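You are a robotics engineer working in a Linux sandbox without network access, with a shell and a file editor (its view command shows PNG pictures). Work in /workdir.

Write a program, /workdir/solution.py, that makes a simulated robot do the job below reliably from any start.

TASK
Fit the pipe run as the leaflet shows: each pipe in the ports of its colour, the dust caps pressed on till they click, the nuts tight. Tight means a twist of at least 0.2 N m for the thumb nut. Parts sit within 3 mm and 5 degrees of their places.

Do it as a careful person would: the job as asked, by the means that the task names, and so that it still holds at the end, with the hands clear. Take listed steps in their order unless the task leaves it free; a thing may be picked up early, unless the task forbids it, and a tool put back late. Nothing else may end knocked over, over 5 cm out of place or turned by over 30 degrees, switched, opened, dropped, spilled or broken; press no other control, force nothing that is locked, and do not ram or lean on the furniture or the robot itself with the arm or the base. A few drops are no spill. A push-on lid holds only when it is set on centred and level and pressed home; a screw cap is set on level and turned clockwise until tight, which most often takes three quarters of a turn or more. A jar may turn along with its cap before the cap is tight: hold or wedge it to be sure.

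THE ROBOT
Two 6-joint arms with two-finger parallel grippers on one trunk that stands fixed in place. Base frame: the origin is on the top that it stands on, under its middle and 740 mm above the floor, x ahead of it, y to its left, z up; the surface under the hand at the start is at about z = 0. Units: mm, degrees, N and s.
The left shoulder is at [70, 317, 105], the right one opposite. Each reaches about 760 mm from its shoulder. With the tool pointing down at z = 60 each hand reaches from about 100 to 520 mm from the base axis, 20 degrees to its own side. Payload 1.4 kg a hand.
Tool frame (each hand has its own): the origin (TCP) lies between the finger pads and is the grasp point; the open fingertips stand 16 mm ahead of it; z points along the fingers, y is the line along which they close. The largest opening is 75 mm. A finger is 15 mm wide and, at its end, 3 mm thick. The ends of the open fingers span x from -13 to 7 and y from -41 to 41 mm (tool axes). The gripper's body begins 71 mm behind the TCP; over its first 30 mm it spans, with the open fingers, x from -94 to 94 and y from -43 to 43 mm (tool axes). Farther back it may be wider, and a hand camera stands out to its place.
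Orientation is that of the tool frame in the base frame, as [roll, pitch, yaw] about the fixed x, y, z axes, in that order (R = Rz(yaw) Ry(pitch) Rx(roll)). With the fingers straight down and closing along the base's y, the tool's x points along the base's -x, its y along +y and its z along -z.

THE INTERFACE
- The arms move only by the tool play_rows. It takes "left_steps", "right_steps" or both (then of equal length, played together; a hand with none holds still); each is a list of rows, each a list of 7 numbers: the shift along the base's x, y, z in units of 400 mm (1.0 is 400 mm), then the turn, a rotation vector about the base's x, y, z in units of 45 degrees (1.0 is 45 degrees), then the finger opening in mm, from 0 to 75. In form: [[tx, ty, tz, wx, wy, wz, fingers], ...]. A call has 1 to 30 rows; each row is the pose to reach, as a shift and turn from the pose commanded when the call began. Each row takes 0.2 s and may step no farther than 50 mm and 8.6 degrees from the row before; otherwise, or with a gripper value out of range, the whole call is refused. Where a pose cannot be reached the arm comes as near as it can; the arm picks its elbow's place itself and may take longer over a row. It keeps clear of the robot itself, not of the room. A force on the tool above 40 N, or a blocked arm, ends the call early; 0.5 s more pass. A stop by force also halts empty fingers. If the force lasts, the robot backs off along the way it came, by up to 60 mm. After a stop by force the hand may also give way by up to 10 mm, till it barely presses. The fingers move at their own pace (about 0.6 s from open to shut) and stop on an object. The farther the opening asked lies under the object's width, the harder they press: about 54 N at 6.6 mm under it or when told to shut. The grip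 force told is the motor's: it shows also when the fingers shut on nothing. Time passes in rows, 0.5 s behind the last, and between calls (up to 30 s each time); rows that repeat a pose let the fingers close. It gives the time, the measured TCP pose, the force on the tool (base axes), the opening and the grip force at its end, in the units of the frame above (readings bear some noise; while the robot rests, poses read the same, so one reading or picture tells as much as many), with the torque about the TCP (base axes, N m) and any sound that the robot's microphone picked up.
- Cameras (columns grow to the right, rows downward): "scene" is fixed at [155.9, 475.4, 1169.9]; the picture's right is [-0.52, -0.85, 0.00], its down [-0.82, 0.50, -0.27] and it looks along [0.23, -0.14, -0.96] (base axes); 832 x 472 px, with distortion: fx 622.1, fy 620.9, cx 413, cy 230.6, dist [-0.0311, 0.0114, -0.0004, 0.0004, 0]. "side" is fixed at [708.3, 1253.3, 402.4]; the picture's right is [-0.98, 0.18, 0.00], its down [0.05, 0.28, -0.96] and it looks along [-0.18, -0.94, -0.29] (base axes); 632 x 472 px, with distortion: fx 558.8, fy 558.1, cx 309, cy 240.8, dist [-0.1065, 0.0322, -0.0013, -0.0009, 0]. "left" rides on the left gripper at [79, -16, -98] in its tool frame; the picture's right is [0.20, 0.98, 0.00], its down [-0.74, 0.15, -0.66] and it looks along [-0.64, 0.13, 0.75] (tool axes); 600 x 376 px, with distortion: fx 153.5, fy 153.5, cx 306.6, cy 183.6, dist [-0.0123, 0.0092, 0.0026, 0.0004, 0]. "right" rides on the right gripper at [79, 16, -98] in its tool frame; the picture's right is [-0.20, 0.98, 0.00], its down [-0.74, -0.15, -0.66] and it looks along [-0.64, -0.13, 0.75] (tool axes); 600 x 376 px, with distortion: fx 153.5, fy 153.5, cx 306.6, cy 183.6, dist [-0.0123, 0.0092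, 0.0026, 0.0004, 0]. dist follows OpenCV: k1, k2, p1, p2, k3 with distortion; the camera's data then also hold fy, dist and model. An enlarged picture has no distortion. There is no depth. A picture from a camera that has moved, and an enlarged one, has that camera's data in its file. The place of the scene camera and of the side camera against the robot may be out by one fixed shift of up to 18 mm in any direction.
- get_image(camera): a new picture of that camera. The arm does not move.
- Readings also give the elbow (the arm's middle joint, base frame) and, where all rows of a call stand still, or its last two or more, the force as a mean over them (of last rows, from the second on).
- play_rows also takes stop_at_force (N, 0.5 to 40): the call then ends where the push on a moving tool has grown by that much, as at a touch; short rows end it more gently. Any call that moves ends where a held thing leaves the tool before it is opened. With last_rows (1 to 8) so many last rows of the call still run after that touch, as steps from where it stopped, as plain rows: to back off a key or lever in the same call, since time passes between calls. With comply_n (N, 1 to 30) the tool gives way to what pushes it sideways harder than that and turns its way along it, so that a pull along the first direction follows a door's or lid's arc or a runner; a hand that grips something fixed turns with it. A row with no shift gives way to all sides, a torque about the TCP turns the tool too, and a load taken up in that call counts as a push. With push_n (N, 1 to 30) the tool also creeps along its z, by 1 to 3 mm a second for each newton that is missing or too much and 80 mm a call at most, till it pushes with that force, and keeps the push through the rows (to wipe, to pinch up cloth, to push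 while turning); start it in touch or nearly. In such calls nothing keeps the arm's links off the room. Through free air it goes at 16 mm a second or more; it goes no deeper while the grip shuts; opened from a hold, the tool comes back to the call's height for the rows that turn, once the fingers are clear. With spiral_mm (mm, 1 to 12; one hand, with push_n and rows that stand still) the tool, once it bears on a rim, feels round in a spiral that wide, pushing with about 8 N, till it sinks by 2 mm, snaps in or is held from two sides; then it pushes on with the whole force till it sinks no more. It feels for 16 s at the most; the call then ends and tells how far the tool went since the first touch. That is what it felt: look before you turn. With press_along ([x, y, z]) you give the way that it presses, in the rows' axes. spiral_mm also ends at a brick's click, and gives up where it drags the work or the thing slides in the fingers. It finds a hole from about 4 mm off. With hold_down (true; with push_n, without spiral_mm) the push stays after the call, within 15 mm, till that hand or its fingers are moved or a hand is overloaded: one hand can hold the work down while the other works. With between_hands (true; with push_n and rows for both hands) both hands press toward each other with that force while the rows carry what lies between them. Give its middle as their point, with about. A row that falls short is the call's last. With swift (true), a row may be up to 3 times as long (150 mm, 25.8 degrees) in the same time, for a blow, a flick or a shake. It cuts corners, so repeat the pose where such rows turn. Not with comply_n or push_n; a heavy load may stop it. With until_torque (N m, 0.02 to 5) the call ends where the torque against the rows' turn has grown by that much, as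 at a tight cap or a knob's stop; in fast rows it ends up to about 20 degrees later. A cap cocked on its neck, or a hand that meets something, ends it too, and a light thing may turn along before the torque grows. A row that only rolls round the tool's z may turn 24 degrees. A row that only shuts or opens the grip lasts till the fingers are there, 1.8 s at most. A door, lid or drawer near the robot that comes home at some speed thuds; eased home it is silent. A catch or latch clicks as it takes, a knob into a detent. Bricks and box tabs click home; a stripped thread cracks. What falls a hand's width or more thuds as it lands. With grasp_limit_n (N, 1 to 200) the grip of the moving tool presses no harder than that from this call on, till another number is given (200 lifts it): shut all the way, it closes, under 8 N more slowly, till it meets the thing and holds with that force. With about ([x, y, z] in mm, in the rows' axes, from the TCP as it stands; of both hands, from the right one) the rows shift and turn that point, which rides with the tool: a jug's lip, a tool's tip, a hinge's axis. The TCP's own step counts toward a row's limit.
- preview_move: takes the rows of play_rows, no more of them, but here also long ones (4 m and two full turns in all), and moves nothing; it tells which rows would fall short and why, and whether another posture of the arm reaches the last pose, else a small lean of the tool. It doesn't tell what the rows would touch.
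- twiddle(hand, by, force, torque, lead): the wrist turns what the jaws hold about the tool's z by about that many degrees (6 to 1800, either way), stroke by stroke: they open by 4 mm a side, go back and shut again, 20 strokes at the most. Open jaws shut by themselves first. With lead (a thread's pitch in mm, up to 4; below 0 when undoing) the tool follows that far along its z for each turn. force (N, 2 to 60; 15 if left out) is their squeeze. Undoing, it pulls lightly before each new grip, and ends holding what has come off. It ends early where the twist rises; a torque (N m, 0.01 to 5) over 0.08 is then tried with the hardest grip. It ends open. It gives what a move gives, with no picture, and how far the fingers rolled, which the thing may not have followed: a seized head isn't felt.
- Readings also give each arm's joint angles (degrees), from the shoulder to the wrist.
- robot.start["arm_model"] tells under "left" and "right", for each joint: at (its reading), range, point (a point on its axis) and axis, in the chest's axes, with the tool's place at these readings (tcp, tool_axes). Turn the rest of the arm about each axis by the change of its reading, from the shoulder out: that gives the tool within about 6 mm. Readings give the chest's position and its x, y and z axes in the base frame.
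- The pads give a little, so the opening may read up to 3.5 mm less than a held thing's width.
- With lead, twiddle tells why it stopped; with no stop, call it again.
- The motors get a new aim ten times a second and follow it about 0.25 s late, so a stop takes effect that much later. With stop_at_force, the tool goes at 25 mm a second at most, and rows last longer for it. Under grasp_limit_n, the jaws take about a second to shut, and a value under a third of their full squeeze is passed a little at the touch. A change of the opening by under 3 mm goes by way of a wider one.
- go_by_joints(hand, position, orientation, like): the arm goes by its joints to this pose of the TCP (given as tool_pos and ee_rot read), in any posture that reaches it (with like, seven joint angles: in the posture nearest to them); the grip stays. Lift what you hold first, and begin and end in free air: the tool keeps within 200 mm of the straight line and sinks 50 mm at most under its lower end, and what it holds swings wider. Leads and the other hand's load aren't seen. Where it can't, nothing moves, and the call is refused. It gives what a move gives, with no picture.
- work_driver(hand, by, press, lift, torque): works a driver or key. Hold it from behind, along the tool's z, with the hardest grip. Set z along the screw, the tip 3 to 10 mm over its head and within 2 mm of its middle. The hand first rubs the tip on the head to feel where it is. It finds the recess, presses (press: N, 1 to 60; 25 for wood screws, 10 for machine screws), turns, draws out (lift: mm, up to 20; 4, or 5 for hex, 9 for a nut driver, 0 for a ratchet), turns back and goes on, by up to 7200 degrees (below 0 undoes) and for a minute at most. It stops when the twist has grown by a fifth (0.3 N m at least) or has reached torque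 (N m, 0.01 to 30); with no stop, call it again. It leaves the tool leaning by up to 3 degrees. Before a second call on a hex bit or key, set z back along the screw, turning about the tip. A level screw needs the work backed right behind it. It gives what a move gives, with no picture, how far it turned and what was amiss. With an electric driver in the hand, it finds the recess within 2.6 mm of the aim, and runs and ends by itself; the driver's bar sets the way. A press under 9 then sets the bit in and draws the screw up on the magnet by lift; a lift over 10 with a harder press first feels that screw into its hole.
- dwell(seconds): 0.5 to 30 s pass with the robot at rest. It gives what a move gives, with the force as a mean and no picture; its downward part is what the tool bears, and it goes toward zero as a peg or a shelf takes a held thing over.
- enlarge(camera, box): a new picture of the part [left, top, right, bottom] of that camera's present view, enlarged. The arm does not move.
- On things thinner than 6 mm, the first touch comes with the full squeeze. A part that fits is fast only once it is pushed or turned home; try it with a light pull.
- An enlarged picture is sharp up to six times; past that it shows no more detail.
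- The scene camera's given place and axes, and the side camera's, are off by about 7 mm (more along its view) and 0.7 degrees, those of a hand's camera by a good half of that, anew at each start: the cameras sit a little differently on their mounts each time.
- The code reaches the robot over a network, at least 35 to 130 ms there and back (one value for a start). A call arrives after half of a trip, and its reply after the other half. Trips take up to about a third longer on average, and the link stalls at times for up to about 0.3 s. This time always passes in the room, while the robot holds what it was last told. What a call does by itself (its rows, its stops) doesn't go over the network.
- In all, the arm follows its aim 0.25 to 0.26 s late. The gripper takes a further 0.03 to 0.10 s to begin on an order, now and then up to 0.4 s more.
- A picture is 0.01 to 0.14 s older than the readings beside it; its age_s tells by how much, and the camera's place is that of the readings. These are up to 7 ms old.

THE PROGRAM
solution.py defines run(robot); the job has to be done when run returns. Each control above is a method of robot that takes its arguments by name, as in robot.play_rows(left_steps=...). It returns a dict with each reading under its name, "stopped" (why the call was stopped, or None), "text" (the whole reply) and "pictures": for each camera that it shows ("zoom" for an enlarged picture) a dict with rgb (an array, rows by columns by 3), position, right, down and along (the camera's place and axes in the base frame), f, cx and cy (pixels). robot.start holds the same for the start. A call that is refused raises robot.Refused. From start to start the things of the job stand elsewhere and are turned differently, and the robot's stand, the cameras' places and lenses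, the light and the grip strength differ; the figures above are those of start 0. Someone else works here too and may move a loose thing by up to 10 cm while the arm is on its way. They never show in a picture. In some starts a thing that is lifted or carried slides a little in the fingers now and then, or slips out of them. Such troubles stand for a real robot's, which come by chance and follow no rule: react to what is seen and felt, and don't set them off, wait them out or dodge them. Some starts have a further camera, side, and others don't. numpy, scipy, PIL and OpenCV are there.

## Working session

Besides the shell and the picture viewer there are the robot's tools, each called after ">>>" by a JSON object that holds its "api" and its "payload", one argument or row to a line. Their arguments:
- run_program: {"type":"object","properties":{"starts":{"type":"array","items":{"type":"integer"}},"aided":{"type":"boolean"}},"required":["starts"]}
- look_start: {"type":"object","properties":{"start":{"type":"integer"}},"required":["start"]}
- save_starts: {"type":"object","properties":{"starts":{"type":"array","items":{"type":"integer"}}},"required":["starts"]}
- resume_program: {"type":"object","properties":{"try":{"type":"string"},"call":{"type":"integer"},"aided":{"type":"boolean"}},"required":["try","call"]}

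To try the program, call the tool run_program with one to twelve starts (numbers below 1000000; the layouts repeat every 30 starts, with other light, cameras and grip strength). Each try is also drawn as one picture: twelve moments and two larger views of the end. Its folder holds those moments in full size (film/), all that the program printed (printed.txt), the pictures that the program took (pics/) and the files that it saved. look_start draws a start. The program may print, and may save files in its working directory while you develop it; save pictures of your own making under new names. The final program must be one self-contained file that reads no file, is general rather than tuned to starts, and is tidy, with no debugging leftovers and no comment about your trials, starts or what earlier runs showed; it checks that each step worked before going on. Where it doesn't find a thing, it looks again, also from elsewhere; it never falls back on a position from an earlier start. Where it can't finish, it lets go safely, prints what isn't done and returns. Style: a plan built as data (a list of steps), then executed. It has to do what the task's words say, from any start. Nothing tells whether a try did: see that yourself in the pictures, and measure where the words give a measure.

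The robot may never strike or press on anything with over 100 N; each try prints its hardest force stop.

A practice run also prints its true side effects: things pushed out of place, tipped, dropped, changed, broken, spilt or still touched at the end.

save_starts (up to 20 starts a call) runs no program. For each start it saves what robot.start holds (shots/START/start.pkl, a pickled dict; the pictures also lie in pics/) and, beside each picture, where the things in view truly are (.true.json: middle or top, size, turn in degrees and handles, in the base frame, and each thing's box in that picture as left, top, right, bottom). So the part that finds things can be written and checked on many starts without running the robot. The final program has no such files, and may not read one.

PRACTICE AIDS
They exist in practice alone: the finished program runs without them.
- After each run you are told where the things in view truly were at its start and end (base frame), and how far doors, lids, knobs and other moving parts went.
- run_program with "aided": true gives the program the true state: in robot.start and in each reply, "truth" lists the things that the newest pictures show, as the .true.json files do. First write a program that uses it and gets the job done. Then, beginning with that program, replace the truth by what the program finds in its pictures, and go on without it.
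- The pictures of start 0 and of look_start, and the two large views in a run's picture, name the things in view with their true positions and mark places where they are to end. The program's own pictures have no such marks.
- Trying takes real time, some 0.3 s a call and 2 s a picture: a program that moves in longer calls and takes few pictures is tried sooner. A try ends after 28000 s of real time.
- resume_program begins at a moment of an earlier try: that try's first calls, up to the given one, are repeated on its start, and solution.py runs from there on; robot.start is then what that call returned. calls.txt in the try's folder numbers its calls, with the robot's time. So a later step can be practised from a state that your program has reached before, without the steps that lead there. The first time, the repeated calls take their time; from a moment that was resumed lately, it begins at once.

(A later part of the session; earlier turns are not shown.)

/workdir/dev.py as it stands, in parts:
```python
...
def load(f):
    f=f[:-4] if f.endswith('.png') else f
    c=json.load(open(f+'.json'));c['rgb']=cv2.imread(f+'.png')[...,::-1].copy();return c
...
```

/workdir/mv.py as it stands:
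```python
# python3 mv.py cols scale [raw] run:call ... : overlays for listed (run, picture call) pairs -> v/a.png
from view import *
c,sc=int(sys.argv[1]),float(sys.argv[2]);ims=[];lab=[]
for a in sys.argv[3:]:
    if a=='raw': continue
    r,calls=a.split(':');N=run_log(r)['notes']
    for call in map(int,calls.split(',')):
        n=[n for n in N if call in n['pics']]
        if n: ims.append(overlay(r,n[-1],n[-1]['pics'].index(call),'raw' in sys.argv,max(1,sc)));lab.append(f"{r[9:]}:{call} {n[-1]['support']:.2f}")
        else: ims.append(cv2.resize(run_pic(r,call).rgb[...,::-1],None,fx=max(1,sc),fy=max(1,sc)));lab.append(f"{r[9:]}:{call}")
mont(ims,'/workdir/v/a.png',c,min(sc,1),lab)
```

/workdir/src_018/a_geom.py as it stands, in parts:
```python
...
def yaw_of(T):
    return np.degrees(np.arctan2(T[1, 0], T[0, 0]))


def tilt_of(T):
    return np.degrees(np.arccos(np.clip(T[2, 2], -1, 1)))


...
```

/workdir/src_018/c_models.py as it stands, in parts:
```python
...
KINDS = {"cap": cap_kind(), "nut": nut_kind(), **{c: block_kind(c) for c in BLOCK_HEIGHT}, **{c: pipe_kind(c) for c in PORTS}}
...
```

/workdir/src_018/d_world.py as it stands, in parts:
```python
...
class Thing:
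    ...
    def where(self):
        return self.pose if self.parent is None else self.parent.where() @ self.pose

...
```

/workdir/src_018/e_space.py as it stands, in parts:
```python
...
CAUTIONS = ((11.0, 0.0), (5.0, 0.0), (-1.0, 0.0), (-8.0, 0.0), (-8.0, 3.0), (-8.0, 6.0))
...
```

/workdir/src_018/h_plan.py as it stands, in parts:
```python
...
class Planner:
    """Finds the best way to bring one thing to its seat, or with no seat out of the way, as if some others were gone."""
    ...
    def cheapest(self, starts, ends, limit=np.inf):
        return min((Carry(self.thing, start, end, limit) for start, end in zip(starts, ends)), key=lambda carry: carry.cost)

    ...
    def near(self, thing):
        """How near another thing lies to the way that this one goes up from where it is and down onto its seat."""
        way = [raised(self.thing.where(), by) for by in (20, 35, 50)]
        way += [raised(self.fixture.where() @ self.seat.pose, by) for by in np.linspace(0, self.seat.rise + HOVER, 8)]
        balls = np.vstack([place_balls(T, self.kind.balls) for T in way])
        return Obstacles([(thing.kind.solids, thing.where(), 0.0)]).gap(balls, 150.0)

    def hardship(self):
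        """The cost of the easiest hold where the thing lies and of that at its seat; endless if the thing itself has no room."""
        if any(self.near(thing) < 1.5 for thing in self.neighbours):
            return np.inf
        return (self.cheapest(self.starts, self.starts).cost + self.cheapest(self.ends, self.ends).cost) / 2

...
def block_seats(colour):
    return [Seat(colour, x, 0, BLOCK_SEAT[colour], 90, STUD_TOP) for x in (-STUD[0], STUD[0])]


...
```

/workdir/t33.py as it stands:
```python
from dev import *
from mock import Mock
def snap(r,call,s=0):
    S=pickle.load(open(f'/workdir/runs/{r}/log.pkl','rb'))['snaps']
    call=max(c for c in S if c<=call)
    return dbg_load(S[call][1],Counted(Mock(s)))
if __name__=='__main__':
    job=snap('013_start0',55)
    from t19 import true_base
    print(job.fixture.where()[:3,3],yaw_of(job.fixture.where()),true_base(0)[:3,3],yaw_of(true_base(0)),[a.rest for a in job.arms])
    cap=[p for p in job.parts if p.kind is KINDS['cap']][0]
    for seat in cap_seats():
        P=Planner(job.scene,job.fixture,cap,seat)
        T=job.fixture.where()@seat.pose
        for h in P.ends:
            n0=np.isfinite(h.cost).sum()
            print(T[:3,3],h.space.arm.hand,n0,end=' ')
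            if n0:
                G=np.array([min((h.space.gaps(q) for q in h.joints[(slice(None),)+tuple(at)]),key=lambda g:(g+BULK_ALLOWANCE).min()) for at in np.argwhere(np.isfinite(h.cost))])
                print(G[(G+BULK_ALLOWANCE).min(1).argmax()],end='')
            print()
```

```bash
cd /workdir && cat src/c_models.py | sed -n '1,311p'
```

```text
# ---------------------------------------------------------------- what the things look like

RGB = {"red": (190, 68, 62), "yellow": (216, 180, 54), "blue": (62, 87, 156), "green": (60, 132, 76),
       "purple": (123, 74, 146), "grey": (122, 120, 119), "plate": (136, 149, 84), "dark": (50, 50, 50),
       "black": (62, 59, 58), "brown": (134, 88, 58), "cream": (218, 208, 182), "cap": (190, 56, 52),
       "nut": (190, 185, 180), "brass": (130, 92, 40), "finger": (55, 53, 50), "tray": (203, 197, 186),
       "paper": (225, 218, 200), "steel": (130, 130, 130)}

PLATE_TOP, PORT_TOP, PORT_FLOOR, NIPPLE_TOP, PEDESTAL_TOP, STUD_TOP = 13.0, 34.0, 19.0, 46.3, 40.0, 107.5
PORTS = {"red": (105.0, -30.0), "yellow": (105.0, 0.0), "blue": (105.0, 30.0),
         "green": (148.0, -15.0), "purple": (148.0, 15.0)}
NIPPLE, STUD = (148.0, 61.0), (45.0, 56.0)
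BLOCK_HEIGHT = {"black": 18.0, "brown": 24.0, "cream": 16.0}
LOWER_GROOVES, UPPER_GROOVES = (-30.0, 0.0, 30.0), (-15.0, 15.0)
GROOVES = {"black": ((), LOWER_GROOVES), "brown": (LOWER_GROOVES, UPPER_GROOVES), "cream": (UPPER_GROOVES, ())}
PIPE_RADIUS, BEND, BAR, LEGS = 6.0, 18.0, slice(0, 7), slice(7, None)
SIDE_ROOM, LET_GO = 7.0, 4.5
RESCUE_COST, SPRAWL_COST = 7.0, 60.0


def base_solids():
    solids = [box((-180, 180), (-95, 95), (0, PLATE_TOP), RGB["plate"], lambda p: 0.5 * (p[:, 2] > PLATE_TOP - 0.1))]
    for end in (-1, 1):
        solids.append(box((end * 88, end * 168), (-78, 78), (PLATE_TOP, PORT_TOP), RGB["grey"],
                          lambda p: 1.0 * (p[:, 2] > PLATE_TOP + 0.1)))
        solids.append(box((end * 34, end * 56), (-68, 68), (PLATE_TOP, PEDESTAL_TOP), RGB["plate"],
                          lambda p: 0.5 * (p[:, 2] > PLATE_TOP + 0.1)))
        for colour, (x, y) in PORTS.items():
            solids.append(post(end * x, y, PORT_TOP, PORT_TOP + 0.3, 12.0, RGB[colour], 2.0, rims=(1,)))
            solids.append(post(end * x, y, PORT_TOP, PORT_TOP + 0.35, 6.8, RGB["dark"], 1.0, rims=(1,)))
        for side in (-1, 1):
            solids.append(post(end * NIPPLE[0], side * NIPPLE[1], PORT_TOP, NIPPLE_TOP, 6.0, RGB["brass"],
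                               lambda p: 0.7 * (p[:, 2] < NIPPLE_TOP - 3), (0,)))
            solids.append(post(end * STUD[0], side * STUD[1], PEDESTAL_TOP, STUD_TOP, 4.0, None, 0.5, ()))
    return solids


def block_solids(colour):
    """The long side runs along x, with the origin in the middle of the underside."""
    height = BLOCK_HEIGHT[colour]

    def trust(p):
        grooved = np.zeros(len(p), bool)
        for level, grooves in zip((0.0, height), GROOVES[colour]):
            for x in grooves:
                grooved |= (np.abs(p[:, 0] - x) < 7) & (np.abs(p[:, 2] - level) < 0.1)
        return np.where(grooved, 0.0, np.where(p[:, 2] < 0.1, 0.6, 1.0))
    holes = [post(x, 0, height - 1, height + 0.05, 4.6, 0.45 * np.array(RGB[colour]), 1.5, (1,)) for x in (-STUD[1], STUD[1])]
    return [box((-68, 68), (-11, 11), (0, height), RGB[colour], trust)] + holes


class Groove(Hull):
    """The outline of a half-round groove across a block's face at this level, which looks up (1) or down (-1)."""

    def __init__(self, x, level, facing):
        arc = [(x + 6.2 * np.cos(a), level - facing * (6.2 * np.sin(a) - 0.05)) for a in np.linspace(0, np.pi, 6)]
        super().__init__([(u, y, z) for u, z in arc for y in (-11.05, 11.05)], None,
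                         lambda p: 1.5 * ((np.abs(p[:, 2] - level) > 0.1) | (np.abs(p[:, 1]) < 11)))


def pipe_height(colour):
    return 39.0 if PORTS[colour][0] < 120 else 63.0


def pipe_bands(colour):
    half = PORTS[colour][0]
    return np.array([(-half + 20, -half + 44), (-26, 26), (half - 44, half - 20)])


def pipe_solids(colour):
    """The bar runs along x, with the origin in the middle of its axis and the legs below."""
    half, height = PORTS[colour][0], pipe_height(colour)
    marks = np.r_[BEND - half, pipe_bands(colour).ravel(), half - BEND]
    solids = []
    for k in range(7):
        band = k % 2 == 1
        solids.append(Rod((marks[k], 0, 0), (marks[k + 1], 0, 0), PIPE_RADIUS - 0.1,
                          RGB[colour] if band else None, 1.5 if band else 0.8, (0, 1) if band else ()))
    for end in (-1, 1):
        arc = [(end * (half - BEND + BEND * np.sin(a)), 0, BEND * (np.cos(a) - 1)) for a in np.linspace(0, np.pi / 2, 5)]
        solids += [Rod(a, b, PIPE_RADIUS, None, 0.8, ()) for a, b in zip(arc, arc[1:])]
        solids.append(post(end * half, 0, -height, -BEND, PIPE_RADIUS, None, 1.2, (0,)))
    return solids


def cap_solids():
    return [post(0, 0, 0, 17.5, 8.82, RGB["cap"], 1.0, rough=0.3, shade=0.0)]


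def nut_solids():
    """The lobed wheel counts as a rough cylinder. The collar under it never shows from above."""
    return [post(0, 0, 5, 20, 13.0, RGB["steel"], lambda p: np.where(p[:, 2] > 19.9, 1.0, 0.45), rough=0.9, shade=0.1),
            post(0, 0, 19, 20.05, 4.35, RGB["dark"], 2.0, (1,), rough=0.4), post(0, 0, 0, 5, 9.0)]


# Cuts through a finger: tool z, x of its back edge, and y of its inner and outer face beyond half the opening.
FINGER = np.array([(16.0, -4.4, 0.0, 2.75), (14.0, -6.4, 0.0, 3.1), (-11.2, -29.6, 0.7, 7.45),
                   (-46.0, -57.4, 3.1, 22.0), (-58.0, -94.0, 3.5, 28.0)])
FINGER_FRONT = 7.0


@lru_cache(64)
def gripper_solids(opening):
    """The fingers and the gripper's body in the tool's frame."""
    solids = [box((-94, 12), (-55, 55), (-90, -58), RGB["finger"]), post(-44, 0, -170, -90, 34, RGB["finger"])]
    for side in (-1, 1):
        for cuts in (FINGER[:3], FINGER[2:4], FINGER[3:]):
            corners = [(x, side * (y + opening / 2), z) for z, back, *faces in cuts for x in (back, FINGER_FRONT) for y in faces]
            solids.append(Hull(corners, RGB["finger"], lambda p: 1.0 * (p[:, 2] > 0) + 0.5 * (p[:, 2] > -10) + 0.3 * (p[:, 2] > -35)))
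    return solids


def gripper_balls(hand, opening):
    """Balls (x, y, z, radius) on the fingers, the gripper's body and its camera, in the tool's frame."""
    balls = []
    for z in np.r_[16:-12:-4, -12:-59:-7.5]:
        back, inner, outer = (np.interp(-z, -FINGER[:, 0], FINGER[:, k]) for k in (1, 2, 3))
        cut = [(x, outer) for x in np.linspace(back, FINGER_FRONT, 2 + int((FINGER_FRONT - back) / 7))]
        cut += [(back, inner), (FINGER_FRONT, inner)]
        balls += [(x, side * (y + opening / 2), z, 0.5 + max(0.0, -z) / 25) for x, y in cut for side in (-1, 1)]
    wide = max(36.0, opening / 2 + 19)
    balls += [(x, y, -68, 10) for x in np.linspace(-87, 5, 9) for y in np.linspace(-wide, wide, 7)]
    balls += [(x, y, -84, 10) for x in (-87, -56, -26, 5) for y in (-36, 36)]
    balls += [(-44, 0, z, 38) for z in (-108, -138)] + [(x, -16 * SIDE[hand], -116, 12) for x in (15, 35, 55)]
    return np.array(balls + [(86, -17 * SIDE[hand], -106, 26)], float)


def camera_mount(hand):
    s = SIDE[hand]
    axes = np.array([[0.203 * s, -0.7385, -0.6431], [0.9792, 0.153 * s, 0.1332 * s], [0.0, -0.6567, 0.7541]])
    return pose((78.7, -16.3 * s, -98.4), Rotation.from_matrix(axes).as_matrix())


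def lattice(xs, ys):
    return np.array([(x, y) for x in xs for y in ys], float)


def ring(radius, count=12):
    angles = np.linspace(0, 2 * np.pi, count, endpoint=False)
    return radius * np.c_[np.cos(angles), np.sin(angles)]


def grip(x, z, lean=0.0, roll=0.0, pad=9.0):
    """The tool's pose with this point of a part between its pads, leaning about the closing line and the part's x."""
    return pose((x, 0, z), turn((roll, 0, 0)) @ turn((0, lean, 0)) @ TOOL_DOWN) @ pose((0, 0, -pad))


def deep_grips(level, beyond, places, leans, roll=0.0):
    """Grips whose fingertips reach this far beyond the line along the part at this level, with a cost for each."""
    grips = []
    for lean in leans:
        corners = place(grip(0, 0, lean), [(FINGER_FRONT, 0, 16), (FINGER[0, 1], 0, 16)])
        grips += [(pose(level * UP, turn((roll, 0, 0))) @ grip(x, -corners[:, 2].min() - beyond, lean), abs(lean) / 8 + abs(x) / 20)
                  for x in places]
    return grips


class Grips:
    """Ways to hold a part where it is this wide, with the fingers coming this far apart from it.

    Each is the tool's pose in the part's frame and a cost, to which extra is added."""

    def __init__(self, width, room, grips, extra=0.0):
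        self.width, self.opening = width, width + 2 * room
        self.poses, self.costs = np.array([T for T, _ in grips]), np.array([cost + extra for _, cost in grips])


class Kind:
    """A sort of thing: its solids and the pattern by which it is spotted from above.

    The pattern is seen at the height sight: the colour shows at the points inner and not at the points outer.
    stand is the height of its origin when it stands upright, and hinge the axis about which it falls over."""

    def __init__(self, name, solids, colour=None, inner=(), outer=(), sight=0.0, grain=2.5, stand=0.0, shades=(1.0,), is_round=False):
        self.name, self.solids, self.colour, self.shades = name, solids, colour, shades
        self.inner, self.outer, self.sight, self.grain, self.stand = inner, outer, sight, grain, stand
        self.round, self.hinge = is_round, np.eye(3)[int(is_round)]
        self.turns = np.array([flat_pose(0, 0, 0, yaw) for yaw in range(0, 360, 10 if is_round else 180)])
        ends = np.array([place(T, [-half, half]) for T, half, _ in (solid.bounds() for solid in solids)]).reshape(-1, 3)
        self.low, self.high = ends.min(0), ends.max(0)

    def around(self, T, slack):
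        """Points all over the box that holds a thing of this kind at this pose, with this much room to spare."""
        xs, ys, zs = (np.linspace(a - slack, b + slack, n) for a, b, n in zip(self.low, self.high, (9, 5, 2)))
        return place(T, [(x, y, z) for x in xs for y in ys for z in zs])

    def lifted(self, T, pattern):
        """Where the points of a pattern lie on a thing at this pose."""
        return place(T, np.c_[pattern, np.full(len(pattern), self.sight - self.stand)])

    def level_frame(self, T):
        """The level frame at a thing's origin in which it tilts about its hinge only."""
        x, y, _ = T[:3, :3] @ self.hinge
        return flat_pose(*T[:3, 3], np.degrees(np.arctan2(y, x)) - 90 * self.round)

    def lying(self, T, spread):
        """A spread given in that level frame, as one in the frame of the thing, whose spin is of no account if it is round."""
        M = carry_over(inv(T) @ self.level_frame(T))
        M[5] *= 0.005 if self.round else 1.0
        return M @ spread @ M.T


class PartKind(Kind):
    """A sort of part, with how it is handled.

    tips are the points that lead the way into its seat, and balls stand for its bulk. Its colour covers about area
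    around the height middle, and details are solids that also show which way up it is. The first family of grips is the usual one,
    and the others are for a part that has fallen or is hemmed in. Let go at one of the tilts, it ends upright; at one of
    the sprawls, on its side or its head."""

    def __init__(self, *looks, tips, balls, middle, area, details, families, tilts, sprawls, **more):
        super().__init__(*looks, **more)
        self.tips, self.balls, self.middle = np.array(tips, float), np.array(balls, float), middle * UP
        self.area, self.details, self.families = area, details, families
        self.grips, self.width = families[0], families[0].width
        self.square = (np.abs(self.grips.poses[:, 2, 1]) < 0.01) | (self.stand > 0)
        eyes = 500.0 * np.array([(1, 1, 0), (1, 0, 1), (0, 1, 1), (0, 1, -1)])
        self.rim = np.vstack([solid.outline(eye)[0] for solid in self.solids for eye in eyes])[::7]
        drops = [(T, sign * tilt, 4 + tilt / 8 if tilt else 0.0) for T in self.turns for tilt in tilts for sign in (1, -1)[:1 + (tilt > 0)]]
        drops += [(flat_pose(0, 0, 0, yaw), sign * tilt, SPRAWL_COST * (1 + (tilt > 135)) + abs(wrap(tilt, 90)) / 8)
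                  for yaw in (0, 180) for tilt in sprawls for sign in (1, -1)]
        self.drops = np.array([raised(self.grounded(T @ pose(R=turn(tilt * self.hinge))), min(3.5, abs(wrap(tilt, 90)) / 8) - self.stand)
                               for T, tilt, _ in drops])
        self.drop_costs = np.array([cost for _, _, cost in drops])

    def lowest(self, T):
        return place(T, self.rim)[:, 2].min()

    def grounded(self, T):
        """The pose, raised or lowered until the part touches the bench."""
        return raised(T, -self.lowest(T))

    def tipped(self, T):
        """The pose flat on the bench that lies nearest to this one."""
        level = self.level_frame(T)[:3, :3]
        R = level @ turn(90 * np.round(turn_of(level.T @ T[:3, :3]) @ self.hinge / 90) * self.hinge)
        return self.grounded(pose(place(T, self.middle) - R @ self.middle, R))


def round_kind(name, solids, *looks, width, tips_up, middle, pad, **more):
    usual = Grips(width, SIDE_ROOM, deep_grips(tips_up, 0, [0], range(-44, 41, 4)))
    anyhow = Grips(width, LET_GO, [(grip(0, middle, lean, pad=pad), 0.0) for lean in range(-180, 180, 6)], RESCUE_COST)
    return PartKind(name, solids, *looks, tips=[(0, 0, 0)], middle=middle, families=[usual, anyhow], sprawls=(90, 75, 105, 160, 180),
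                    is_round=True, **more)


def cap_kind():
    details = cap_solids() + [post(0, 0, -0.05, 1, 6.3, 0.45 * np.array(RGB["cap"]), 2.0, (0,), rough=0.4, shade=0.0)]
    return round_kind("dust cap", cap_solids(), RGB["cap"], np.vstack([ring(2, 4), ring(5, 6)]), ring(24), 10.0, details=details,
                      width=18.0, tips_up=4.5, middle=8.75, pad=12.5, balls=[(0, 0, 9, 12)], area=250.0, tilts=(0, 12, 24))


def nut_kind():
    details = [post(0, 0, 6, 20, 13.3, RGB["nut"], lambda p: np.where(np.abs(p[:, 2] - 13) > 6.9, 1.0, 0.6), rough=0.9),
               post(0, 0, 0, 6, 8.5, RGB["nut"], 1.5, (0,), rough=0.5), post(0, 0, -0.05, 20.05, 4.35, RGB["dark"], 2.0, rough=0.4)]
    return round_kind("thumb nut", nut_solids(), RGB["nut"], ring(9), ring(29), 17.0, shades=(1.0, 0.7, 0.45), details=details,
                      width=26.0, tips_up=5.0, middle=12.5, pad=11.0, balls=[(0, 0, 12, 15)], area=450.0, tilts=(0, 8, 15))


def block_kind(colour):
    height, along = BLOCK_HEIGHT[colour], np.linspace(-60, 60, 13)
    outer = np.vstack([lattice(along, (-27, 27)), lattice((-84, 84), (-6, -3, 0, 3, 6))])
    usual = deep_grips(10.0 if height > 20 else 4.5, 0, (0, -16, 16, -32, 32), range(-44, 41, 4))
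    for roll in (-24, -16, -8, -1, 1, 8, 16, 24):
        askew = deep_grips(max(height - 14, 4 + abs(roll) / 4), 0, (0, -28, 28, -56, 56), range(-32, 41, 8), roll)
        usual += [(T, cost + abs(roll) / 3) for T, cost in askew]
    families = [Grips(22.0, SIDE_ROOM, usual)]
    for width, depth, rolls in ((22.0, height, (0, 180)), (height, 22.0, (-90, 90))):
        grips = [each for roll in rolls for each in deep_grips(height / 2, 9.5 - depth / 2, (-58, -45, 45, 58), range(-40, 41, 8), roll)]
        families.append(Grips(width, LET_GO, grips, RESCUE_COST))
    details = block_solids(colour) + [post(x, 0, -0.05, 1, 4.6, 0.45 * np.array(RGB[colour]), 1.5, (0,)) for x in (-STUD[1], STUD[1])]
    for level, grooves in zip((0.0, height), GROOVES[colour]):
        details += [Groove(x, level, np.sign(level - 1)) for x in grooves]
    return PartKind(colour + " block", block_solids(colour), RGB[colour], lattice(along, (-5, 5)), outer, 0.6 * height,
                    tips=[(-STUD[1], 0, 0), (STUD[1], 0, 0)], middle=height / 2, area=2200.0, details=details, families=families,
                    balls=[(x, y, z, 3) for x in np.linspace(-65, 65, 12) for y in (-8, 8) for z in (3, height - 3)],
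                    tilts=(0, 28, 34), sprawls=(90, 62, 118, 180))


def pipe_kind(colour):
    half, height, solids = PORTS[colour][0], pipe_height(colour), pipe_solids(colour)
    bands = np.concatenate([np.linspace(a + 4, b - 4, 6) for a, b in pipe_bands(colour)])
    outer = np.vstack([lattice(bands, (-16, 16)), lattice((-42, -36, 36, 42), (-1, 0, 1))])
    balls = [(x, 0, 0, 7) for x in np.linspace(-half + 8, half - 8, 25)]
    balls += [(x, 0, z, 7) for x in (-half, half) for z in np.linspace(7 - height, -10, 6)]
    places = (-21, -8, -66, 8, -82) if half < 120 else (-78, -92, -21, -108, -124)
    usual = [(grip(x, 0, lean, roll, 7.0), k + abs(lean) / 10 + abs(roll) / 12) for k, x in enumerate(places)
             for lean in range(-32, 41, 8) for roll in range(-80, 81, 8)]
    anyhow = [each for roll in range(-180, 180, 5) for each in deep_grips(0, 3.8, (0, -0.35 * half, -0.7 * half), range(-24, 25, 12), roll)]
    families = [Grips(2 * PIPE_RADIUS, SIDE_ROOM, usual), Grips(2 * PIPE_RADIUS, LET_GO, anyhow, RESCUE_COST)]
    return PartKind(colour + " pipe", solids, RGB[colour], lattice(bands, (0,)), outer, height + 3, stand=height,
                    tips=[(-half, 0, -height), (half, 0, -height)], balls=balls, middle=0.0, area=1200.0, details=solids,
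                    families=families, tilts=(0, 2.5), sprawls=(90, 60, 75, 105, 120, 133))


KINDS = {"cap": cap_kind(), "nut": nut_kind(), **{c: block_kind(c) for c in BLOCK_HEIGHT}, **{c: pipe_kind(c) for c in PORTS}}
FIXTURE = Kind("base plate", base_solids(), RGB["plate"],
               np.vstack([lattice((-70, -20, 0, 20, 70), (-75, -40, 0, 40, 75)), lattice((-165, -130, 130, 165), (-87, 87))]),
               np.vstack([lattice((-135, 135), (-45, 0, 45)), lattice((-140, -50, 50, 140), (-122, 122)), lattice((-205, 205), (-50, 50))]),
               PLATE_TOP + 4, 5.0)

# The workplace as it is laid out around the base plate, whose y points to the leaflet and the wall behind it.
TRAY = Kind("tray", [box((-92.5, 92.5), (-162, 162), (0, 16), RGB["tray"], lambda p: 1.0 * (p[:, 2] > 0.1))])
LEAFLET = Kind("leaflet", [box((-210, 210), (0, 3), (0, 297), RGB["paper"], 1.0), box((-205, 205), (4, 120), (40, 285))])
ROOM = Kind("room", [box((-1500, 1500), (392, 500), (0, 1200)), box((-1500, 1500), (365, 400), (380, 1200)),
                     box((740, 1400), (-110, 400), (0, 70)), box((870, 1400), (175, 400), (0, 280)),
                     box((-1400, -700), (-290, 400), (0, 110))])
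TRAY_PLACE, LEAFLET_PLACE = pose((-315, 35, 0)), pose((0, 182, 5), turn((-30.5, 0, 0)))
BENCH_AREA = lattice(np.arange(-580, 721, 20), np.arange(-320, 371, 20))
```

```bash
cd /workdir && cat > t60.py <<'E'
from t33 import *
job=snap('018_start10',675,10)
sc=job.scene
for t in sc.things: print(t.kind.name,t.parent is not None,t.where()[:3,3].round(),round(yaw_of(t.where())),round(tilt_of(t.where())))
th=[p for p in job.parts if p.kind is KINDS['cream'] and p.parent is None][0]
seat=block_seats('cream')[1]
P=Planner(sc,job.fixture,th,CAUTIONS[0],seat)
print('start',P.cheapest(P.starts,P.starts).cost,'end',P.cheapest(P.ends,P.ends).cost,'near',[(t.kind.name,round(P.near(t),1)) for t in P.neighbours])
print(P.hardship())
for t in P.neighbours:
    Q=Planner(sc,job.fixture,th,CAUTIONS[0],seat,(t,));print(t.kind.name,Q.hardship(),Q.direct.cost)
E
python3 t60.py 2>&1 | tail -50
```

```text
base plate False [ 295. -223.    0.] -90 0
room True [ 295. -223.    0.] -90 0
tray True [330.  93.  -0.] -90 0
leaflet True [ 477. -223.    5.] -90 31
blue pipe True [ 325. -223.   58.] -90 0
red pipe True [ 265. -222.   58.] -90 0
black block True [ 295. -268.   40.] 0 0
brown block True [ 295. -268.   58.] 0 0
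cream block False [ 559. -439.   -0.] 0 0
thumb nut False [ 255. -631.   -0.] 0 0
thumb nut False [ 454. -649.    0.] 0 0
dust cap True [ 233. -370.   34.] -40 0
dust cap True [234. -74.  34.] 50 0
purple pipe True [ 310. -223.   82.] -90 0
green pipe True [ 280. -222.   82.] -90 0
yellow pipe True [ 295. -223.   58.] -90 0
black block True [ 295. -178.   40.] 0 0
brown block True [ 295. -178.   58.] 0 0
cream block True [ 295. -178.   82.] 0 0
thumb nut False [ 144. -370.   -0.] 0 0
thumb nut False [ 350. -654.    0.] 0 0
dust cap True [ 355. -371.   34.] -20 0
dust cap True [356. -75.  34.] 30 0
start inf end 4.283215013895365 near [('thumb nut', 150.0), ('thumb nut', 150.0), ('thumb nut', np.float64(129.0)), ('thumb nut', 150.0)]
inf
thumb nut inf inf
thumb nut inf inf
thumb nut inf inf
thumb nut inf inf
```

View /workdir/v/a.png

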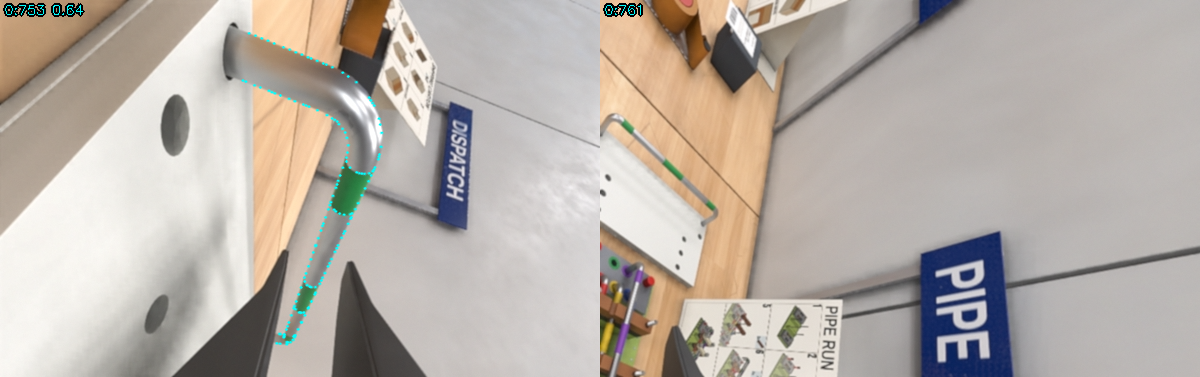

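```bash
cd /workdir && grep -n "cream" runs/018_start10/log.txt | head -12 | cut -c1-200; grep -h "shows .* pipe" runs/01[78]_start*/log.txt | sed 's/.*pipe//' | tr -d '()' | awk '{printf "%.2f/%.2f ", $1,$3}' | tr ' ' '\n' | sort | tr '\n' ' '
```

```text
21:[31 41s] shows cream block (0.93 1.00) (0.20 0.64)
22:[31 41s] identify r cream block pic [31] ok sup 0.42 n 119 moved [-6.4  0.9 -1.6  0.  -0.2 -0.9] at [ 556. -442.   -2.]
23:[32 41s] shows cream block (0.90 0.81) (0.00 0.86)
24:[32 41s] identify r cream block pic [32] NO sup 0.37 n 118 moved [ 1.9 -0.3  1.5  0.1 -0.1  3.9] at [ 321. -572.    1.]
25:[33 41s] shows cream block (0.69 0.62) (0.13 0.50)
26:[33 41s] identify r cream block pic [33] NO sup 0.14 n 147 moved [-0.9  0.6 -0.4  0.3 -0.  -8.2] at [ 647. -443.   -0.]
56:[56 69s] shows cream block (0.96 1.00) (0.00 1.00)
57:[56 69s] identify r cream block pic [56] ok sup 0.69 n 194 moved [ 0.4 -2.5  2.5  0.3  0.2  1.2] at [  61. -584.    3.]
586:[636 830s] SNAP 13 cream block
587:[636 830s] plan cream block 0 direct right 3.50 first None
588:[636 830s] carry cream block right 0 [0. 0. 0.] [-32.    0.   20.5] from [  61. -587.    0.] to [ 295. -177.   82.] tilt 0.08
589:[642 845s] correct r cream block pic [642] ok sup 0.64 n 161 moved [-1.   0.8  1.5  0.1  0.1 -0.1] at [  60. -588.    2.]
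0.15/0.07 0.20/0.07 0.25/0.00 0.26/0.02 0.27/0.02 0.29/0.01 0.29/0.02 0.30/0.02 0.33/0.02 0.34/0.02 0.35/0.00 0.36/0.02 0.36/0.02 0.41/0.01 0.41/0.03 0.42/0.00 0.44/0.00 0.44/0.00 0.44/0.15 0.46/0.00 0.46/0.00 0.48/0.00 0.48/0.00 0.48/0.00 0.48/0.00 0.49/0.00 0.49/0.00 0.49/0.00 0.49/0.02 0.50/0.01 0.55/0.03 0.55/0.03 0.55/0.09 0.57/0.02 0.59/0.00 0.62/0.01 0.64/0.00 0.65/0.00 0.66/0.00 0.66/0.02 0.66/0.13 0.66/0.13 0.67/0.07 0.70/0.01 0.71/0.04 0.72/0.00 0.72/0.00 0.73/0.00 0.73/0.00 0.74/0.01 0.75/0.00 0.77/0.00 0.78/0.00 0.81/0.00 0.81/0.00 0.81/0.01 0.82/0.00 0.84/0.00 0.84/0.00 0.84/0.01 0.85/0.00 0.85/0.00 0.86/0.00 0.86/0.00 0.86/0.00 0.87/0.00 0.87/0.01 0.88/0.00 0.88/0.00 0.88/0.02 0.89/0.00 0.89/0.00 0.90/0.00 0.90/0.00 0.90/0.00 0.91/0.00 0.91/0.00 0.91/0.00 0.91/0.00 0.91/0.00 0.91/0.00 0.91/0.01 0.92/0.00 0.92/0.00 0.92/0.00 0.92/0.00 0.92/0.00 0.92/0.00 0.92/0.00 0.93/0.00 0.93/0.00 0.93/0.00 0.93/0.00 0.93/0.00 0.93/0.00 0.93/0.00 0.93/0.02 0.94/0.00 0.94/0.00 0.94/0.00 0.94/0.00 0.94/0.00 0.94/0.00 0.95/0.00 0.95/0.00 0.95/0.00 0.95/0.00 0.95/0.00 0.95/0.00 0.95/0.00 0.95/0.00 0.95/0.00 0.95/0.00 0.95/0.00 0.95/0.00 0.95/0.00 0.95/0.00 0.96/0.00 0.96/0.00 0.96/0.00 0.96/0.00 0.96/0.00 0.96/0.00 0.96/0.00 0.96/0.00 0.96/0.00 0.96/0.00 0.96/0.00 0.96/0.00 0.96/0.00 0.96/0.01 0.97/0.00 0.97/0.00 0.97/0.00 0.97/0.00 0.97/0.00 0.97/0.00 0.97/0.00 0.97/0.00 0.97/0.00 0.97/0.00 0.97/0.01 0.97/0.02 0.98/0.00 0.98/0.00 0.98/0.00 0.98/0.00 0.98/0.00 0.98/0.00 0.98/0.00 0.98/0.00 0.98/0.00 0.98/0.00 0.98/0.00 0.98/0.00 0.98/0.00 0.98/0.00 0.98/0.00 0.98/0.00 0.98/0.00 0.98/0.00 0.98/0.00 0.98/0.00 0.98/0.00 0.98/0.00 0.98/0.01 0.98/0.01 0.98/0.01 0.99/0.00 0.99/0.00 0.99/0.00 0.99/0.00 0.99/0.00 0.99/0.00 0.99/0.00 0.99/0.00 0.99/0.00 0.99/0.00 0.99/0.00 0.99/0.00 0.99/0.00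 0.99/0.01 0.99/0.01 0.99/0.01 1.00/0.00 1.00/0.00 1.00/0.00 1.00/0.00 1.00/0.01 1.00/0.01 1.00/0.02 
```

```bash
cd /workdir && python3 mv.py 3 0.8 018_start10:31,32,33,56; grep -h "identify .* block\|identify .* nut\|identify .* cap" runs/01[3478]_start*/log.txt | awk '{print $5,$6,$9,$11}' | awk '{k=$1" "$2" "$3; a[k]=a[k]" "$4} END{for(k in a) print k,a[k]}' | python3 -c "
import sys
for l in sys.stdin:
    w=l.split();v=sorted(map(float,w[3:]));print(*w[:3],len(v),v[:14],'...',v[-5:])"
```

```text
dust cap ok 204 [0.7, 0.72, 0.73, 0.73, 0.74, 0.75, 0.75, 0.76, 0.76, 0.76, 0.76, 0.76, 0.77, 0.77] ... [0.96, 0.96, 0.96, 0.97, 0.97]
brown block NO 35 [0.02, 0.05, 0.05, 0.06, 0.09, 0.1, 0.14, 0.18, 0.19, 0.19, 0.23, 0.23, 0.24, 0.25] ... [0.33, 0.37, 0.37, 0.38, 0.89]
black block ok 105 [0.41, 0.47, 0.5, 0.5, 0.57, 0.58, 0.61, 0.62, 0.62, 0.62, 0.63, 0.63, 0.63, 0.63] ... [0.87, 0.88, 0.89, 0.89, 0.9]
dust cap NO 7 [0.19, 0.21, 0.21, 0.28, 0.8, 0.96, 0.97] ... [0.21, 0.28, 0.8, 0.96, 0.97]
thumb nut ok 241 [0.4, 0.4, 0.4, 0.41, 0.41, 0.42, 0.42, 0.43, 0.43, 0.43, 0.44, 0.44, 0.44, 0.44] ... [0.65, 0.65, 0.67, 0.67, 0.69]
black block NO 5 [0.15, 0.31, 0.33, 0.35, 0.35] ... [0.15, 0.31, 0.33, 0.35, 0.35]
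cream block ok 102 [0.42, 0.54, 0.55, 0.69, 0.69, 0.7, 0.72, 0.72, 0.72, 0.73, 0.73, 0.74, 0.74, 0.75] ... [0.89, 0.9, 0.9, 0.91, 0.91]
thumb nut NO 46 [0.0, 0.02, 0.03, 0.03, 0.03, 0.03, 0.03, 0.03, 0.03, 0.04, 0.04, 0.05, 0.05, 0.05] ... [0.37, 0.37, 0.38, 0.38, 0.39]
brown block ok 112 [0.42, 0.45, 0.47, 0.5, 0.5, 0.52, 0.52, 0.55, 0.57, 0.58, 0.59, 0.59, 0.6, 0.66] ... [0.88, 0.89, 0.89, 0.89, 0.9]
cream block NO 45 [0.02, 0.04, 0.04, 0.05, 0.05, 0.06, 0.06, 0.07, 0.07, 0.08, 0.09, 0.1, 0.14, 0.16] ... [0.35, 0.35, 0.35, 0.35, 0.37]
```

View /workdir/v/a.png

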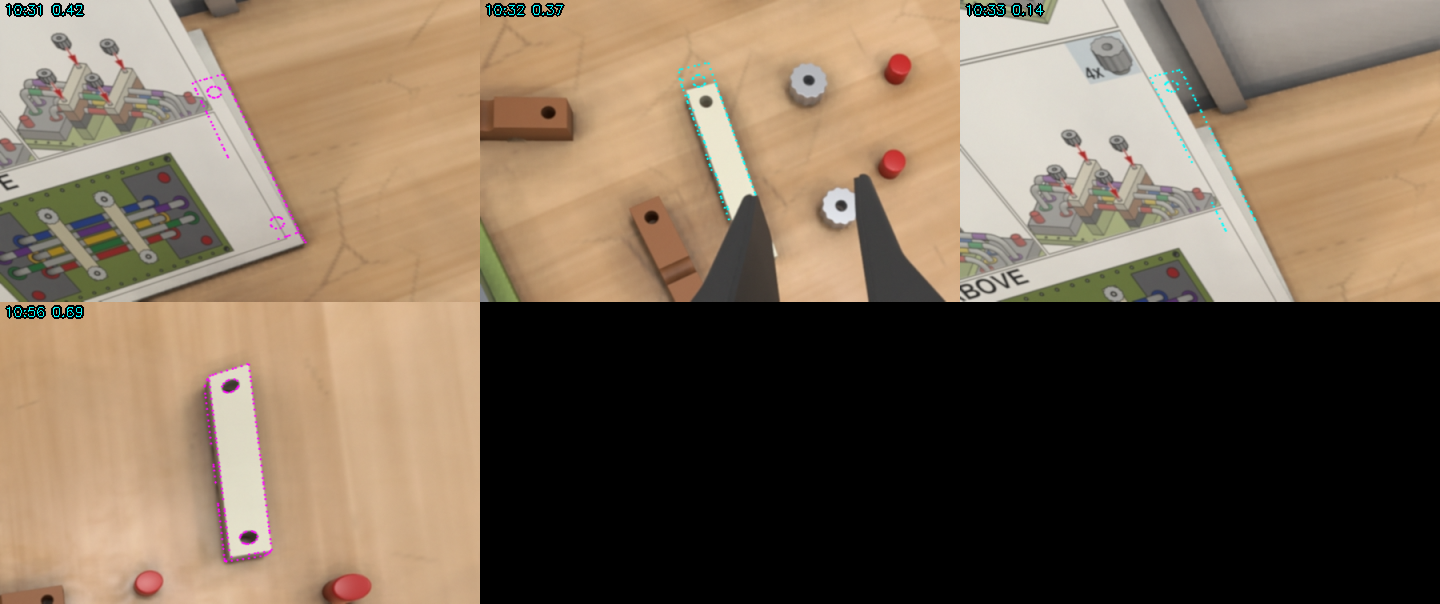

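```bash
cd /workdir && sed -n '876,896p' runs/018_start2/log.txt | cut -c1-220; python3 - <<'E'
import pickle
for s in (9,30):
    P=pickle.load(open(f'/workdir/runs/018_start{s}/log.pkl','rb'))['plays']
    for p in P:
        h=[l for l in p['text'].splitlines() if l.startswith('heard')]
        if h: print(s,p.get('call'),h)
E
grep -n "SEATED" runs/018_start30/log.txt | head -7
```

```text
[1053 1826s] step 11.50 miss [-1.43 -0.36 10.85] lag [ 0.28  0.5   0.46 -0.9  -0.8   0.04] F [-2.4  1.3  0.6] push 0.83
[1054 1827s] step 11.50 miss [-1.43 -0.36 10.85] lag [ 0.28 -0.58  0.46 -1.23 -0.9   0.04] F [1.1 1.9 0. ] push -8.32
[1055 1828s] step 11.50 miss [-1.14 -0.21 12.09] lag [ 0.28 -0.28  0.46 -1.47 -1.01  0.04] F [0.5 0.8 0.5] push -5.69
[1056 1830s] step 12.09 miss [-0.46  0.13 12.32] lag [ 0.28  0.38  0.46 -1.55 -1.1   0.04] F [-1.4  0.4 -0.5] push -0.15
[1057 1831s] step 10.32 miss [ 0.18  0.09 10.68] lag [ 0.28  0.44  0.46 -1.48 -1.18  0.11] F [-1.6 -0.1  0.3] push 0.33
[1058 1832s] step 8.68 miss [-0.04 -0.02  9.43] lag [ 0.28  0.66  0.46  0.57 -0.41  0.11] F [-0.9 -0.7  1.1] push 2.09
[1059 1833s] step 7.43 miss [-0.45 -0.21  8.12] lag [ 0.28  0.89  0.46  0.36 -0.41  0.13] F [-2.1 -0.6  0.1] push 4.00
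[1060 1835s] step 6.12 miss [-0.48 -0.07  7.83] lag [ 0.28  1.46  0.45 -0.68 -0.41 -0.35] F [-3.1 -2.3  3.4] push 8.84
[1062 1840s] nut pulled 7.59 0.55 [ -5.3  -3.3 -11.8] ['heard: snap']
[1065 1844s] stroke right 27 [   0.    0. -145.]
[1067 1849s] STOPPED None [-0.9  1.2 -3.6] 39.90 ['ar as the arm can: row 14 (row 14: joint 4 at its end (1 is at the shoulder); short by 3.0 mm and 3.0 degrees)']
[1069 1850s] TROUBLE nut a move of the right arm was refused: row 1 steps farther than a row can; nothing moved
[1072 1855s] stroke right 27 [   0.    0. -145.]
[1076 1861s] correct r base plate pic [1076] ok sup 0.74 n 279 moved [-0.3 -0.2 -0.1 -0.2 -0.1  0.1] at [ 304. -221.   -0.]
[1077 1861s] correct r thumb nut pic [1077] ok sup 0.64 n 124 moved [-0.3 -0.7  0.9  0.2 -0.   0. ] at [ 248. -267.  106.]
[1079 1865s] grasp miss [-0.38  0.28  0.81] push -7.24
[1081 1872s] turned twist 0.15 M [0.07, -0.17, 0.09] 25.90 26.30
[1081 1872s] turns 0.54 False
[1085 1888s] turned twist 0.08 M [0.12, -0.22, 0.06] 26.10 26.60
[1085 1888s] turns 1.08 False
[1089 1904s] turned twist 0.13 M [0.07, -0.18, 0.08] 26.30 26.80
9 117 ['heard: snap']
9 118 ['heard: pop']
9 156 ['heard: snap']
9 197 ['heard: snap']
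9 230 ['heard: snap']
30 108 ['heard: snap']
30 132 ['heard: pop']
30 200 ['heard: snap']
30 237 ['heard: snap']
30 274 ['heard: snap']
30 340 ['heard: snap']
107:[113 123s] SEATED dust cap [9.09]
176:[205 272s] SEATED dust cap [0.97]
209:[242 318s] SEATED dust cap [-0.27]
241:[279 376s] SEATED dust cap [-0.14]
286:[345 503s] SEATED dust cap [-0.14]
324:[385 551s] SEATED black block [-0.73 -0.53]
362:[424 597s] SEATED black block [ 0.12 -0.22]
```

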